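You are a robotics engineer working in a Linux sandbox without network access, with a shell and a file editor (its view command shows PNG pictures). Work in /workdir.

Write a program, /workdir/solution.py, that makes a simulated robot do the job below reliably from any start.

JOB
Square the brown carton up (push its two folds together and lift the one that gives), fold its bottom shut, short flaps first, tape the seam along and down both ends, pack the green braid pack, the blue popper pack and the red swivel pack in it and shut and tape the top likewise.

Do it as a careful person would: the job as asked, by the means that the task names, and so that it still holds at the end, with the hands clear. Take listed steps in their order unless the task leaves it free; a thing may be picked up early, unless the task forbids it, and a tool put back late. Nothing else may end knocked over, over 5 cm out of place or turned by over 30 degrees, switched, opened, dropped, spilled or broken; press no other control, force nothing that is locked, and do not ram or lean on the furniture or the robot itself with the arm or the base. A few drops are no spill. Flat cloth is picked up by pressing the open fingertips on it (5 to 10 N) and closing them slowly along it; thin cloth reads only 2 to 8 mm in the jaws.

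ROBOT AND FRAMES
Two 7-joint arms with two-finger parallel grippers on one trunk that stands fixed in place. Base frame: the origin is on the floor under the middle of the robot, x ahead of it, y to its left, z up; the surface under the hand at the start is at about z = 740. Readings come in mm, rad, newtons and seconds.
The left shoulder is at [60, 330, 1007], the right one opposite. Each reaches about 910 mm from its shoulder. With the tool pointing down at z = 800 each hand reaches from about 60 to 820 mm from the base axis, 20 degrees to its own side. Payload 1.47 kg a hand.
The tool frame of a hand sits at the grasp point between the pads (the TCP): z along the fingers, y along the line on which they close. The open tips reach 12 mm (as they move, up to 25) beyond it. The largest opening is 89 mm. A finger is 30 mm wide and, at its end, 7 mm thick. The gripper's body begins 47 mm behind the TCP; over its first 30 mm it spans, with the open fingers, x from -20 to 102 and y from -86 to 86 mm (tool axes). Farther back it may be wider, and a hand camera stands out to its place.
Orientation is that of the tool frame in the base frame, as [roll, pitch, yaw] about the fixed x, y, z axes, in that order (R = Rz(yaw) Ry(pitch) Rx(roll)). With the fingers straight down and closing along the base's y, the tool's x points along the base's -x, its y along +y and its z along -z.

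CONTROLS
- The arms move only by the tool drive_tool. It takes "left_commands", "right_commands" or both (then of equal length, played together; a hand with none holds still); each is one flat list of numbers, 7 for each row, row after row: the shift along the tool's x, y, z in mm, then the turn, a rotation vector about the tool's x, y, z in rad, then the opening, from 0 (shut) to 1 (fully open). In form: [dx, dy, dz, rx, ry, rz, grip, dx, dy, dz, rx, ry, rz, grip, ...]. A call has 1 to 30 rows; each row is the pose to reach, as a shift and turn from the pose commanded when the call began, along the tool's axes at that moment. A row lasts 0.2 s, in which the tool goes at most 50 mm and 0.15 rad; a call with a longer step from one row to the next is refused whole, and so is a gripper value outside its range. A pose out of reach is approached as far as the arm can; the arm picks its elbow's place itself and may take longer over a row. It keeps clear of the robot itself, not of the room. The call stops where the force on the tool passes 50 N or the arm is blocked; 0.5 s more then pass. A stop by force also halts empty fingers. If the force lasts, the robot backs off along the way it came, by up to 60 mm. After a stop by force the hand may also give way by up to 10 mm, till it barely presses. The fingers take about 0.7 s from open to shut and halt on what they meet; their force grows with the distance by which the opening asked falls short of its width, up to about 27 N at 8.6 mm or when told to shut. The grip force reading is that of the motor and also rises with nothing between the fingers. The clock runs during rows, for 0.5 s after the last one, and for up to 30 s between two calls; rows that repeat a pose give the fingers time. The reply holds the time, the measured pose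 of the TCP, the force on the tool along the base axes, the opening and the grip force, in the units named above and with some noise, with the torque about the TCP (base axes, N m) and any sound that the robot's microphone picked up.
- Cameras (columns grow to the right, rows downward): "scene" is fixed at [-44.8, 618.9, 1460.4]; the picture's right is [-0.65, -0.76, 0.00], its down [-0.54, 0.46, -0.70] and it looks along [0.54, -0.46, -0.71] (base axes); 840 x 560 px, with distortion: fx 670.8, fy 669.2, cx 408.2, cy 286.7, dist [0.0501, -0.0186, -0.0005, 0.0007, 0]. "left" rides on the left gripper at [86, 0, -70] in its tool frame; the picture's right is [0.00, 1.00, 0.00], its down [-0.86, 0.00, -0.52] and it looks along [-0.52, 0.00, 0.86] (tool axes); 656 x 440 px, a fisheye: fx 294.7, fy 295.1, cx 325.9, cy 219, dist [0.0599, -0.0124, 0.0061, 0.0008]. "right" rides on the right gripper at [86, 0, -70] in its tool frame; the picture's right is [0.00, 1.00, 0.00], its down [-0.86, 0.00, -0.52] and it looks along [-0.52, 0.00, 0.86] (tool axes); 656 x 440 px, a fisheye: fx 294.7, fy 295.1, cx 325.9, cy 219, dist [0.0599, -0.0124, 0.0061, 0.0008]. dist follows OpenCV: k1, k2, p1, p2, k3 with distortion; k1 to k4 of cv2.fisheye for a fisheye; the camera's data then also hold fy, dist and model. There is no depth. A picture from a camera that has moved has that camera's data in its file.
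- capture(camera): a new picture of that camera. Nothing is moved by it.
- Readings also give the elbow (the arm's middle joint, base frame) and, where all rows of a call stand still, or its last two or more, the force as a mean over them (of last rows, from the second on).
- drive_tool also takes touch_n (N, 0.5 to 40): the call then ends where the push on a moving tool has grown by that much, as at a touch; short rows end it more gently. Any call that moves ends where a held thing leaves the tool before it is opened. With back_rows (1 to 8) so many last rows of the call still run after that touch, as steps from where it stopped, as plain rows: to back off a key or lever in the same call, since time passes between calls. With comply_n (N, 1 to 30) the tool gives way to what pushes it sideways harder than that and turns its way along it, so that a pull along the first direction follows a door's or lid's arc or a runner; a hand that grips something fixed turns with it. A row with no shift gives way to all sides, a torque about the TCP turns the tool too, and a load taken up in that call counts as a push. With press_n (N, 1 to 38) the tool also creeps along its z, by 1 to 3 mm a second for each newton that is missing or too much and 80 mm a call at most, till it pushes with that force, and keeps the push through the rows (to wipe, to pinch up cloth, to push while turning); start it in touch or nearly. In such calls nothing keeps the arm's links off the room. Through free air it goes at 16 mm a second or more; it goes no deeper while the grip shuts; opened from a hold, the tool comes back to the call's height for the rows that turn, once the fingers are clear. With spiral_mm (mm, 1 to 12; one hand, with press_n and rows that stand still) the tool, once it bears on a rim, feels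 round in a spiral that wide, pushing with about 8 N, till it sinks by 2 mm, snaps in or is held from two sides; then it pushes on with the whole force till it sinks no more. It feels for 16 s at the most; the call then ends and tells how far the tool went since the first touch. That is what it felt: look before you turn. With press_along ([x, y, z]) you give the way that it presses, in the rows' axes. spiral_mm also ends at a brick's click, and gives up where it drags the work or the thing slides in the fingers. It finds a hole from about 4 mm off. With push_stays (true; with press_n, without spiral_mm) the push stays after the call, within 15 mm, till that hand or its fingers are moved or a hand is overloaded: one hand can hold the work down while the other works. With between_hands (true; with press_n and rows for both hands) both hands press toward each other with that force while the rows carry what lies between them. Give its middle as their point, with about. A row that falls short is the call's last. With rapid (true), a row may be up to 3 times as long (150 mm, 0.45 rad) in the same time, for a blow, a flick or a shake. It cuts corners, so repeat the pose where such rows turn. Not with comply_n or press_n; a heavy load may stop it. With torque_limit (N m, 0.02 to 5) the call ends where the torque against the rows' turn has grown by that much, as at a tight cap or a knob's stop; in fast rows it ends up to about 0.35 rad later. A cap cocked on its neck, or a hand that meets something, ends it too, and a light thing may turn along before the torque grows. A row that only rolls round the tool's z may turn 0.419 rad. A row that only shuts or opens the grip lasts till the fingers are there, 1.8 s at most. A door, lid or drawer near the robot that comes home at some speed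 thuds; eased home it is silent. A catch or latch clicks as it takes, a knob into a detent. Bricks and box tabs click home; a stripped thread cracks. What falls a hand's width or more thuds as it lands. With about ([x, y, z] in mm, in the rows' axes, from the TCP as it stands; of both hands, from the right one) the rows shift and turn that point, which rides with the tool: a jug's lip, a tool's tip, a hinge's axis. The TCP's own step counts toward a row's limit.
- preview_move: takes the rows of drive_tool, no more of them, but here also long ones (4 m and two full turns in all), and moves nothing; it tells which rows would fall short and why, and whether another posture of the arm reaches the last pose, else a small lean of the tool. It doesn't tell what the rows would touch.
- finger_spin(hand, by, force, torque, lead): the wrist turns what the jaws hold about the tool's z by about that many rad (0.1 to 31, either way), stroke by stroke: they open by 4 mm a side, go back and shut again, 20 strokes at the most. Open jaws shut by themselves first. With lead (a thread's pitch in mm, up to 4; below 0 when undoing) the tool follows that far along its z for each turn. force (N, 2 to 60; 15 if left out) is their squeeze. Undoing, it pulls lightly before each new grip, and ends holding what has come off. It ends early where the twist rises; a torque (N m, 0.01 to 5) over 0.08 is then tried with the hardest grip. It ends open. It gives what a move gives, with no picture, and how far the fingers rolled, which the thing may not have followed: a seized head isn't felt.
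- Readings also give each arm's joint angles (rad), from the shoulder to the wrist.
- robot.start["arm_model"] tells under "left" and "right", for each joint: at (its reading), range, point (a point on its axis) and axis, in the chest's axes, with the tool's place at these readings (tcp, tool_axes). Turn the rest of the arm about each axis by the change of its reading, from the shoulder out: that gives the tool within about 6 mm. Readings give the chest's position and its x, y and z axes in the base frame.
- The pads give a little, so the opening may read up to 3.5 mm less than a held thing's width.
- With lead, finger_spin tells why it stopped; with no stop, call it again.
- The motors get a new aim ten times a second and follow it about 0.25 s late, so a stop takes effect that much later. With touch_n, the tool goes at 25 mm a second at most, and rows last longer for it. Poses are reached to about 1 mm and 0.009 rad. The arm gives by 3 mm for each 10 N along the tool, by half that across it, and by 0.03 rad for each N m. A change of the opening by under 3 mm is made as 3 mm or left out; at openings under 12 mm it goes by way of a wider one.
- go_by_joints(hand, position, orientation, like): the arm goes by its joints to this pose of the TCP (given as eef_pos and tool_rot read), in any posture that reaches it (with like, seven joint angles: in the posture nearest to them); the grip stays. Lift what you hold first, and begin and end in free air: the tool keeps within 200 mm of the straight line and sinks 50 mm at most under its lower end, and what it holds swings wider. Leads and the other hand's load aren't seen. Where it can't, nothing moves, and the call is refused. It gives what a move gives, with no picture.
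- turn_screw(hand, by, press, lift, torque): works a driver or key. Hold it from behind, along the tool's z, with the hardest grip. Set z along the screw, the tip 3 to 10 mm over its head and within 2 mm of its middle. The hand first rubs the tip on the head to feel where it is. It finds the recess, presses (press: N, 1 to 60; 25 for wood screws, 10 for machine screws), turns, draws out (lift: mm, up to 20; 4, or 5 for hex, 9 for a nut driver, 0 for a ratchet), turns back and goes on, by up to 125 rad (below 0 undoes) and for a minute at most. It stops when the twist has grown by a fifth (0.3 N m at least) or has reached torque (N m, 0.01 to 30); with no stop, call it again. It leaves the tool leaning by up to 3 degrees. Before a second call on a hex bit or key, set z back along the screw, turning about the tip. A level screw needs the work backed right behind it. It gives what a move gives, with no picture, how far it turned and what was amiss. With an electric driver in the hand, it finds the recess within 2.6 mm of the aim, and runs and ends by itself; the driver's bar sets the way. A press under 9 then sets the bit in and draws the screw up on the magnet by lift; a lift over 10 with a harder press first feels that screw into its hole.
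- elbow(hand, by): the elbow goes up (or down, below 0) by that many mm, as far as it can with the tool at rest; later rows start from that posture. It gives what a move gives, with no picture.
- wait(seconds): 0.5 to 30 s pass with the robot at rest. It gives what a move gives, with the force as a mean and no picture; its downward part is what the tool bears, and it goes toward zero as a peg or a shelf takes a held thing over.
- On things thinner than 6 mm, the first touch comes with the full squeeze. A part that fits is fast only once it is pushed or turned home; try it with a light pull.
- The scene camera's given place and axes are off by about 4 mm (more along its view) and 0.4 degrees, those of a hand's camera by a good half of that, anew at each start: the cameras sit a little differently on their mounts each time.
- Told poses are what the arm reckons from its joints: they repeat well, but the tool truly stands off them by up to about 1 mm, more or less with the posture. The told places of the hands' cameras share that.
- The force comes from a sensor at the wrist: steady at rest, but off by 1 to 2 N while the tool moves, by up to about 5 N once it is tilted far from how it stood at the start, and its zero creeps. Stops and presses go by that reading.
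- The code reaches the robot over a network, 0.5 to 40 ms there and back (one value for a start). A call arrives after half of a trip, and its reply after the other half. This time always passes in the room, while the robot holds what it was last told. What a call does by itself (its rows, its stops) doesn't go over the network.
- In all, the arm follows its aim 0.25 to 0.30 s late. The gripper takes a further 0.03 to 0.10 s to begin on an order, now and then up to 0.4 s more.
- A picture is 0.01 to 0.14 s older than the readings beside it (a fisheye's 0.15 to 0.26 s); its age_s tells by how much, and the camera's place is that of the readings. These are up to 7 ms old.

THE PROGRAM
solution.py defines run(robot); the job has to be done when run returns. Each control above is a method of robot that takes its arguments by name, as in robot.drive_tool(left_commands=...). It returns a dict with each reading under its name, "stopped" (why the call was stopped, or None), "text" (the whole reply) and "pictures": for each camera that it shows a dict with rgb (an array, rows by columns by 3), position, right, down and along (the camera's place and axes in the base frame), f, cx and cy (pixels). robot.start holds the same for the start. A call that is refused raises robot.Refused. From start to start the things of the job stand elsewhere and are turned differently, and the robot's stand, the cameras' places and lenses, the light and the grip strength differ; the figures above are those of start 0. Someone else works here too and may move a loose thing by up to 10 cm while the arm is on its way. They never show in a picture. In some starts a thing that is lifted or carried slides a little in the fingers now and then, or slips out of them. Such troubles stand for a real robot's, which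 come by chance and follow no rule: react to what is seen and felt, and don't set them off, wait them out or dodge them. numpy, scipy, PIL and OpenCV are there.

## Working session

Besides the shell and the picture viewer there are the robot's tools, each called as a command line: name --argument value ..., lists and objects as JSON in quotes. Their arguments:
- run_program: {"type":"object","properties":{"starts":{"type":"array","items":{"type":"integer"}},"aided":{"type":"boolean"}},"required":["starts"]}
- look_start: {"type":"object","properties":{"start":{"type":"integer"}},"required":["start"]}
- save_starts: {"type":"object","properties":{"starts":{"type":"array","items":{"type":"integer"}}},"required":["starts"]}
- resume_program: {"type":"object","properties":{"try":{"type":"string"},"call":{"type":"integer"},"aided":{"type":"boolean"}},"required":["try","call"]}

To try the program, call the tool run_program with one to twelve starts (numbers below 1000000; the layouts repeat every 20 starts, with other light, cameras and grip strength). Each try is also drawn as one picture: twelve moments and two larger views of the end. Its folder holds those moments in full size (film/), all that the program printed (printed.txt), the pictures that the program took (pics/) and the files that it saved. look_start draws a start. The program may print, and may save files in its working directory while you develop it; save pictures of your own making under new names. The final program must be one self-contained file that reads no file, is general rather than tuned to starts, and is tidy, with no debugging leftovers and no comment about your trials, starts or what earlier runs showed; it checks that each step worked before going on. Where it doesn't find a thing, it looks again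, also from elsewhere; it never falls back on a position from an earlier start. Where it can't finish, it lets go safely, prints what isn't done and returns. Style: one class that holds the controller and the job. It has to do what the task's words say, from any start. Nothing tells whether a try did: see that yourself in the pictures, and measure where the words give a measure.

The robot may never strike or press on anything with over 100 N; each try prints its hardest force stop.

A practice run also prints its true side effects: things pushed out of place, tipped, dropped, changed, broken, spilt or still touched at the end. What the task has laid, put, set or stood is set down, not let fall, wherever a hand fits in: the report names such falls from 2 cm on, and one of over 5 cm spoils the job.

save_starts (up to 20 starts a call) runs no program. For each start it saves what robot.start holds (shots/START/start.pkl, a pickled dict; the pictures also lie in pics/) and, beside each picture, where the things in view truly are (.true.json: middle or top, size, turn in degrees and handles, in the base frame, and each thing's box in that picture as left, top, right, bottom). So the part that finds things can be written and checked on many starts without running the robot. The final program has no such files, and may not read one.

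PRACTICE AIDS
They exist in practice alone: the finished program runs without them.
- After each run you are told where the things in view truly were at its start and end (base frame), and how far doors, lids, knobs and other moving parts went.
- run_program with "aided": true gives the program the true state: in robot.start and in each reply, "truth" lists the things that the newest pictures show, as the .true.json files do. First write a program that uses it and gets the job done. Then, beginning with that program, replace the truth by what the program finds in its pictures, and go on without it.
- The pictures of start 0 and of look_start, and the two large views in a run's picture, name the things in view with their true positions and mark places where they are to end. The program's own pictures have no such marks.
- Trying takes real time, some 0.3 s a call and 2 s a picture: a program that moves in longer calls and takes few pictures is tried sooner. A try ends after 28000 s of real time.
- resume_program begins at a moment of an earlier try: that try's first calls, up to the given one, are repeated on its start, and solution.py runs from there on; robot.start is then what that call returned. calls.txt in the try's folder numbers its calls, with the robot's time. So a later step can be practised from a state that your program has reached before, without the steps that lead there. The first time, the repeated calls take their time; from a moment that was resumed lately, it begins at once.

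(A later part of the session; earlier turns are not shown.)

View /workdir/tmp/x1.png

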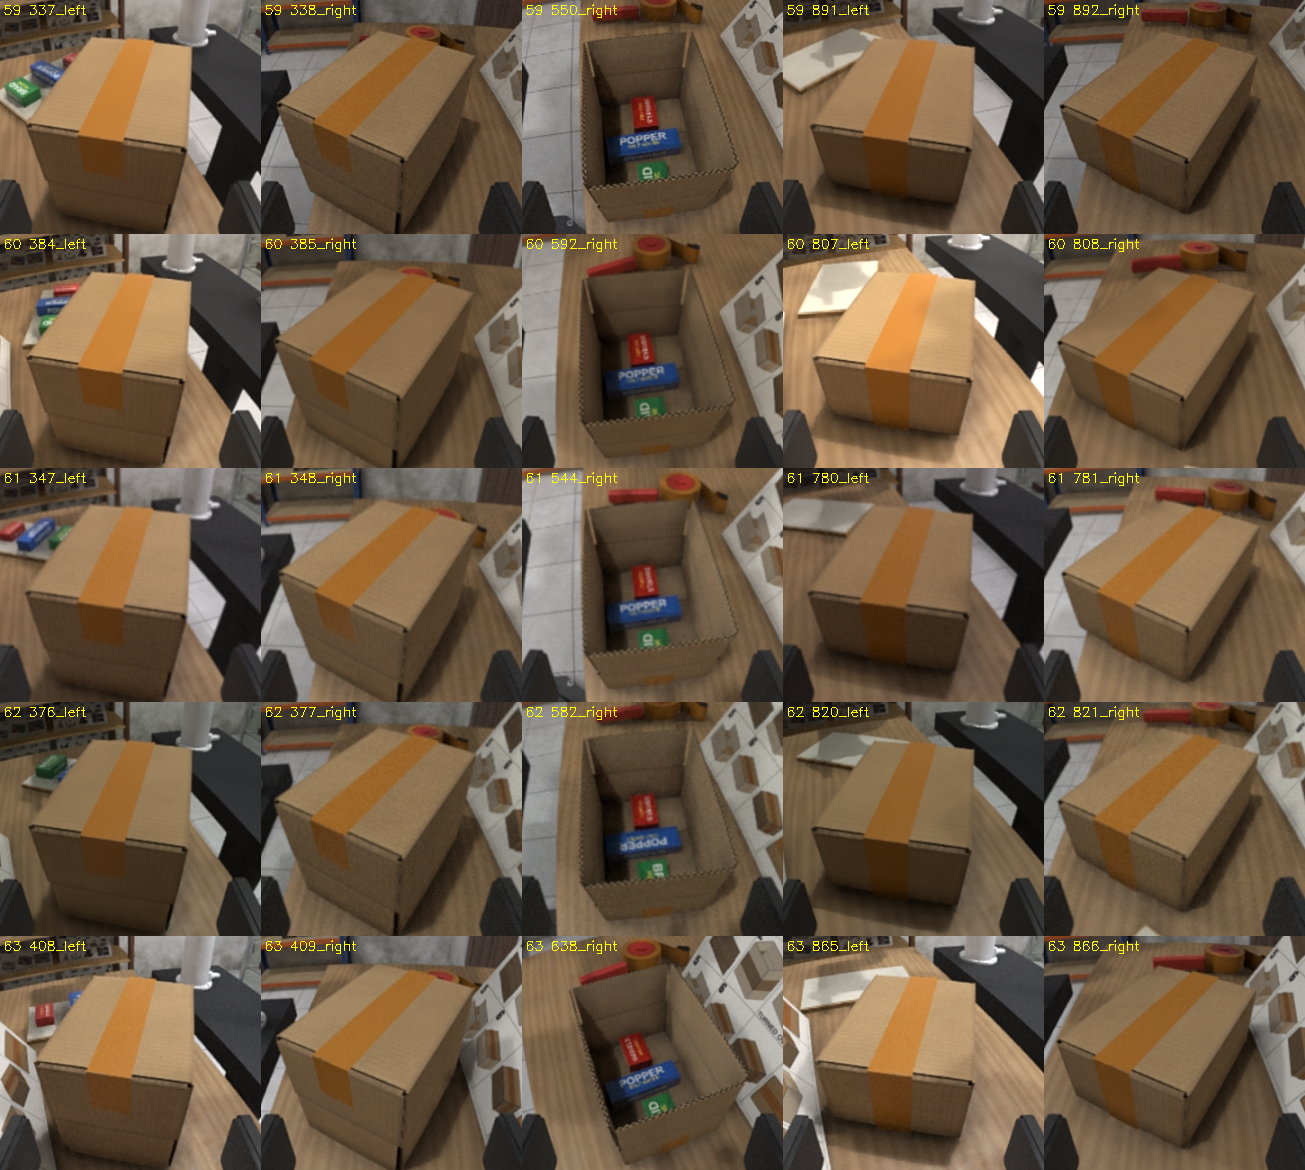

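View /workdir/tmp/x2.png

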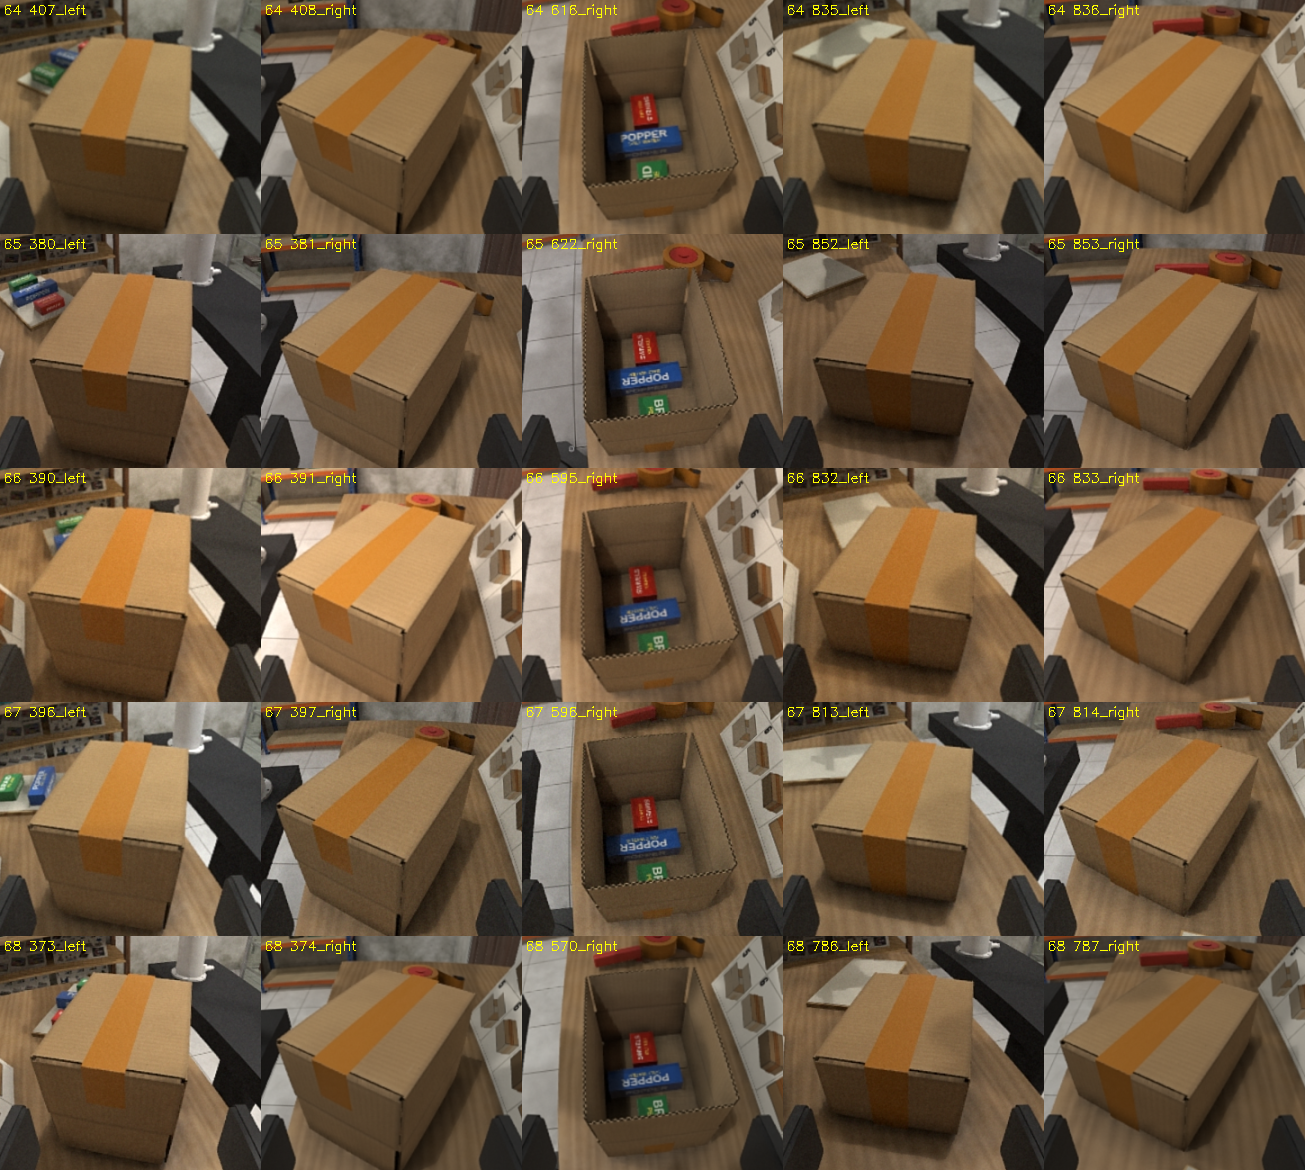

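```bash
cd /workdir/runs; for s in 59 63 65; do echo "== $s"; grep -n "wait" 062_start$s/calls.txt | cut -c1-90 | tail -14; done; head -5 062_start59/calls.txt | cut -c1-200; for s in 59 63 65; do ls 062_start$s/pics/*.png | xargs -n1 basename | sed 's/.png//;s/_left/l/;s/_right/r/' | tr '\n' ' '; echo; done
```

```text
== 59
62:62 97.7 s wait
114:114 191.6 s wait
138:138 237.5 s wait
153:153 273.9 s wait
507:507 858.6 s wait
536:536 909.0 s wait
551:551 945.3 s wait
684:684 1122.2 s wait
== 63
83:83 113.8 s wait
134:134 201.3 s wait
162:162 248.5 s wait
177:177 284.6 s wait
536:536 808.8 s wait
601:601 923.2 s wait
625:625 968.8 s wait
642:642 1006.6 s wait
== 65
61:61 93.5 s wait
113:113 183.7 s wait
141:141 231.5 s wait
156:156 267.0 s wait
450:450 691.6 s wait
579:579 926.1 s wait
603:603 972.0 s wait
618:618 1008.8 s wait
1 1.4 s drive_tool
2 1.5 s preview_move
3 5.2 s drive_tool
4 5.7 s capture
5 5.8 s preview_move
000l 000r 000_scene 005r 014r 018r 021r 026l 029l 033l 036l 043l 044r 086l 087r 106l 107r 126l 127r 135l 136r 148l 150r 161l 162r 177l 178r 193l 194r 201l 202r 224l 225r 234l 236l 242l 243r 248r 259l 275r 279r 290l 319l 328l 337l 338r 355l 356r 378l 379r 394l 395r 411l 412r 429l 430r 446l 447r 451r 453r 467l 468r 479l 480r 485r 487r 495l 496r 508l 509r 513r 515r 522r 525r 527r 536l 537r 549l 550r 557l 558r 568l 569r 585l 586r 599l 600r 614l 615r 630l 631r 653l 654r 665l 667l 673l 674r 687r 693l 715r 725r 762l 777r 780r 787l 790l 798l 800l 806l 815r 824r 839l 866l 876l 891l 892r 
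000l 000r 000_scene 008r 016r 024r 027r 032l 036l 039l 042l 046l 047r 057l 058r 065l 066r 109l 110r 127l 128r 147l 148r 155l 156r 168l 169r 184l 185r 200l 201r 216l 217r 224l 226l 234l 246l 247r 269l 270r 275l 277l 283l 284r 294r 306l 327r 336r 351l 378l 388l 408l 409r 425l 426r 448l 449r 464l 465r 481l 482r 499l 500r 517l 518r 522r 524r 532l 533r 545l 546r 550r 552r 561l 562r 573l 574r 578r 580r 593r 596r 600l 603l 608l 609r 614r 616r 624l 625r 637l 638r 650l 651r 661l 662r 673l 674r 689l 690r 704l 705r 718l 719r 740l 741r 745l 747l 753l 754r 765r 772l 792r 801r 810l 837l 848l 865l 866r 873l 875l 882l 
000l 000r 000_scene 004r 008r 012r 015r 020l 023l 027l 030l 037l 038r 084l 085r 103l 104r 124l 125r 132l 133r 146l 147r 162l 163r 178l 179r 194l 195r 203l 205l 213l 224l 225r 246l 247r 257l 259l 265l 266r 276r 282l 304r 313r 320l 349l 359l 380l 381r 397l 398r 420l 421r 437l 438r 454l 455r 472l 473r 489l 490r 494r 496r 504r 507r 512l 515l 520l 521r 525r 527r 535r 539r 541r 549l 550r 562l 563r 567r 569r 577l 578r 592l 593r 597r 599r 607l 608r 621l 622r 628l 629r 640l 641r 651l 652r 666l 667r 680l 681r 697l 698r 718l 719r 729l 731l 737l 738r 749r 755l 776r 785r 801l 829l 837l 852l 853r 862l 864l 871l 
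```

```bash
cd /workdir/runs; echo 59; sed -n 668,690p 062_start59/calls.txt | tr '\n' ';'; echo; echo 63; sed -n 522,540p 062_start63/calls.txt | tr '\n' ';'; echo; echo 65; sed -n 440,454p 062_start65/calls.txt | tr '\n' ';'; echo
cat > /workdir/tmp/m.py <<'EOF'
import cv2, numpy as np
rows = [(59, '725_right 762_left 777_right 787_left 798_left'), (63, '578_right 580_right 593_right 609_right 614_right'), (65, '494_right 496_right 504_right 525_right 539_right')]
out = []
for s, fs in rows:
    t = []
    for f in fs.split():
        im = cv2.resize(cv2.imread(f'/workdir/runs/062_start{s}/pics/{f}.png')[:, 70:590], (330, 279), interpolation=cv2.INTER_AREA)
        cv2.putText(im, f'{s} {f}', (3, 14), 0, .5, (0, 255, 255), 1); t.append(im)
    out.append(np.hstack(t))
cv2.imwrite('/workdir/tmp/x3.png', np.vstack(out))
EOF
python3 /workdir/tmp/m.py
```

```text
59
668 1104.4 s drive_tool;669 1106.8 s drive_tool;670 1106.9 s preview_move;671 1109.9 s go_by_joints;672 1112.2 s go_by_joints;673 1114.7 s go_by_joints;674 1116.2 s go_by_joints;675 1117.7 s go_by_joints;676 1117.8 s preview_move;677 1117.9 s preview_move;678 1119.1 s go_by_joints;679 1119.2 s preview_move;680 1119.3 s preview_move;681 1120.5 s go_by_joints;682 1120.6 s preview_move;683 1120.7 s preview_move;684 1122.2 s wait;685 1123.0 s drive_tool;686 1123.8 s drive_tool;687 1125.2 s drive_tool;688 1127.0 s drive_tool;689 1129.8 s drive_tool;690 1129.9 s preview_move;
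63
522 787.7 s drive_tool;523 788.1 s capture;524 788.5 s capture;525 791.2 s drive_tool;526 791.3 s preview_move;527 796.5 s drive_tool;528 796.9 s capture;529 799.2 s drive_tool;530 799.6 s capture;531 802.0 s drive_tool;532 803.7 s drive_tool;533 804.8 s drive_tool;534 806.1 s drive_tool;535 807.3 s drive_tool;536 808.8 s wait;537 810.8 s drive_tool;538 813.1 s drive_tool;539 813.9 s drive_tool;540 814.0 s preview_move;
65
440 674.6 s drive_tool;441 675.0 s capture;442 675.4 s capture;443 678.1 s drive_tool;444 678.2 s preview_move;445 681.0 s drive_tool;446 681.5 s capture;447 685.0 s drive_tool;448 685.4 s capture;449 690.1 s drive_tool;450 691.6 s wait;451 693.6 s drive_tool;452 696.5 s drive_tool;453 697.4 s drive_tool;454 697.5 s preview_move;
```

View /workdir/tmp/x3.png

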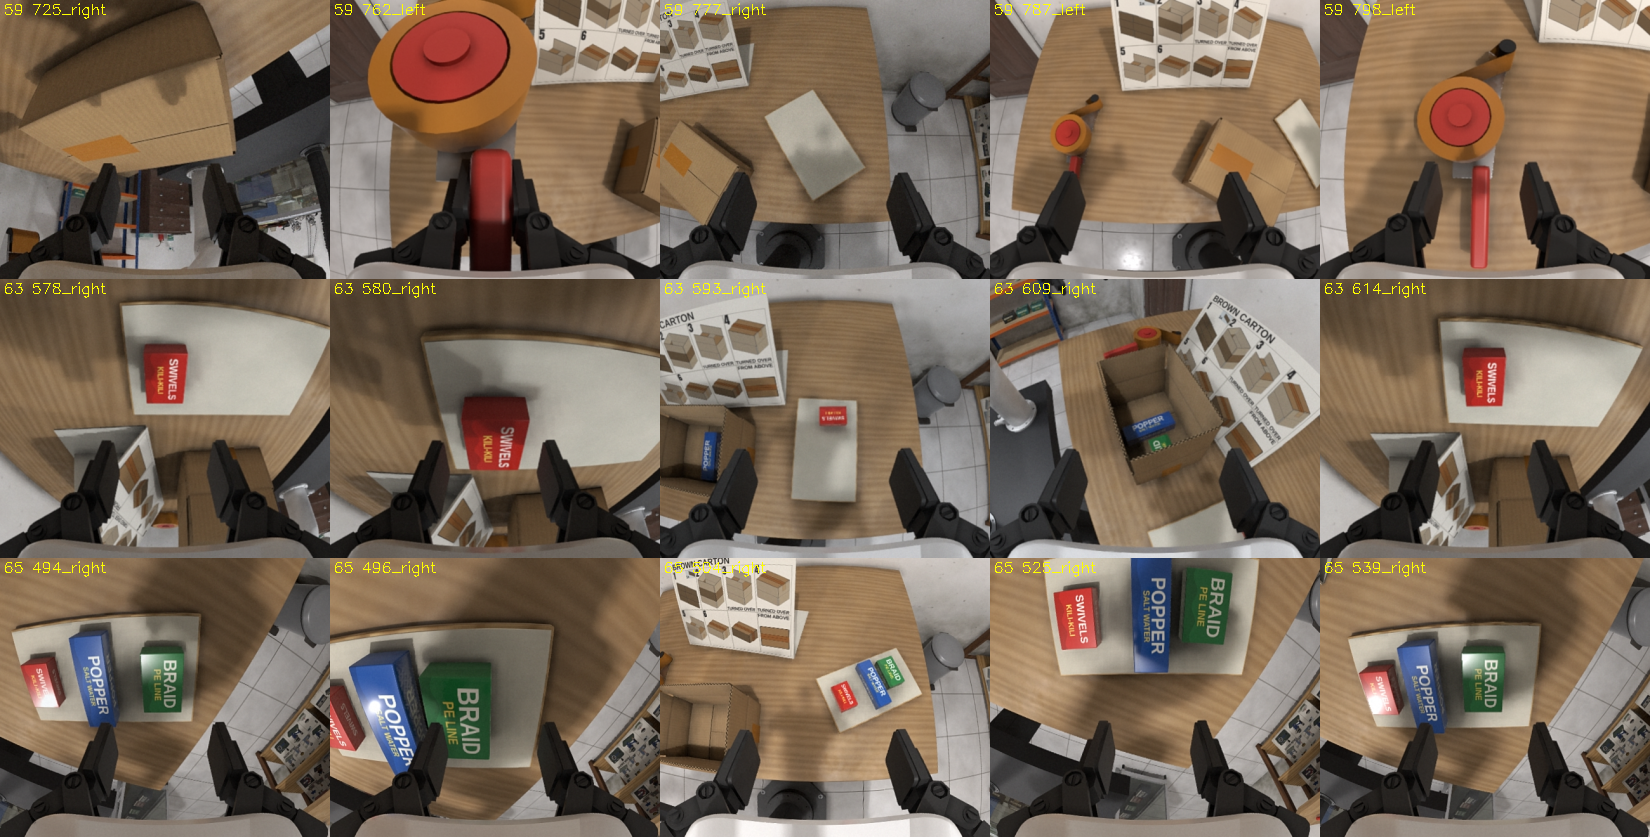

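```bash
cd /workdir; md5sum solution.py runs/060_start49/solution.py runs/062_start68/solution.py; grep -nE "open\(|pickle|truth|imwrite|imread" solution.py
```

```text
aba32f47b652e8540680917815510fd5  solution.py
aba32f47b652e8540680917815510fd5  runs/060_start49/solution.py
aba32f47b652e8540680917815510fd5  runs/062_start68/solution.py
```

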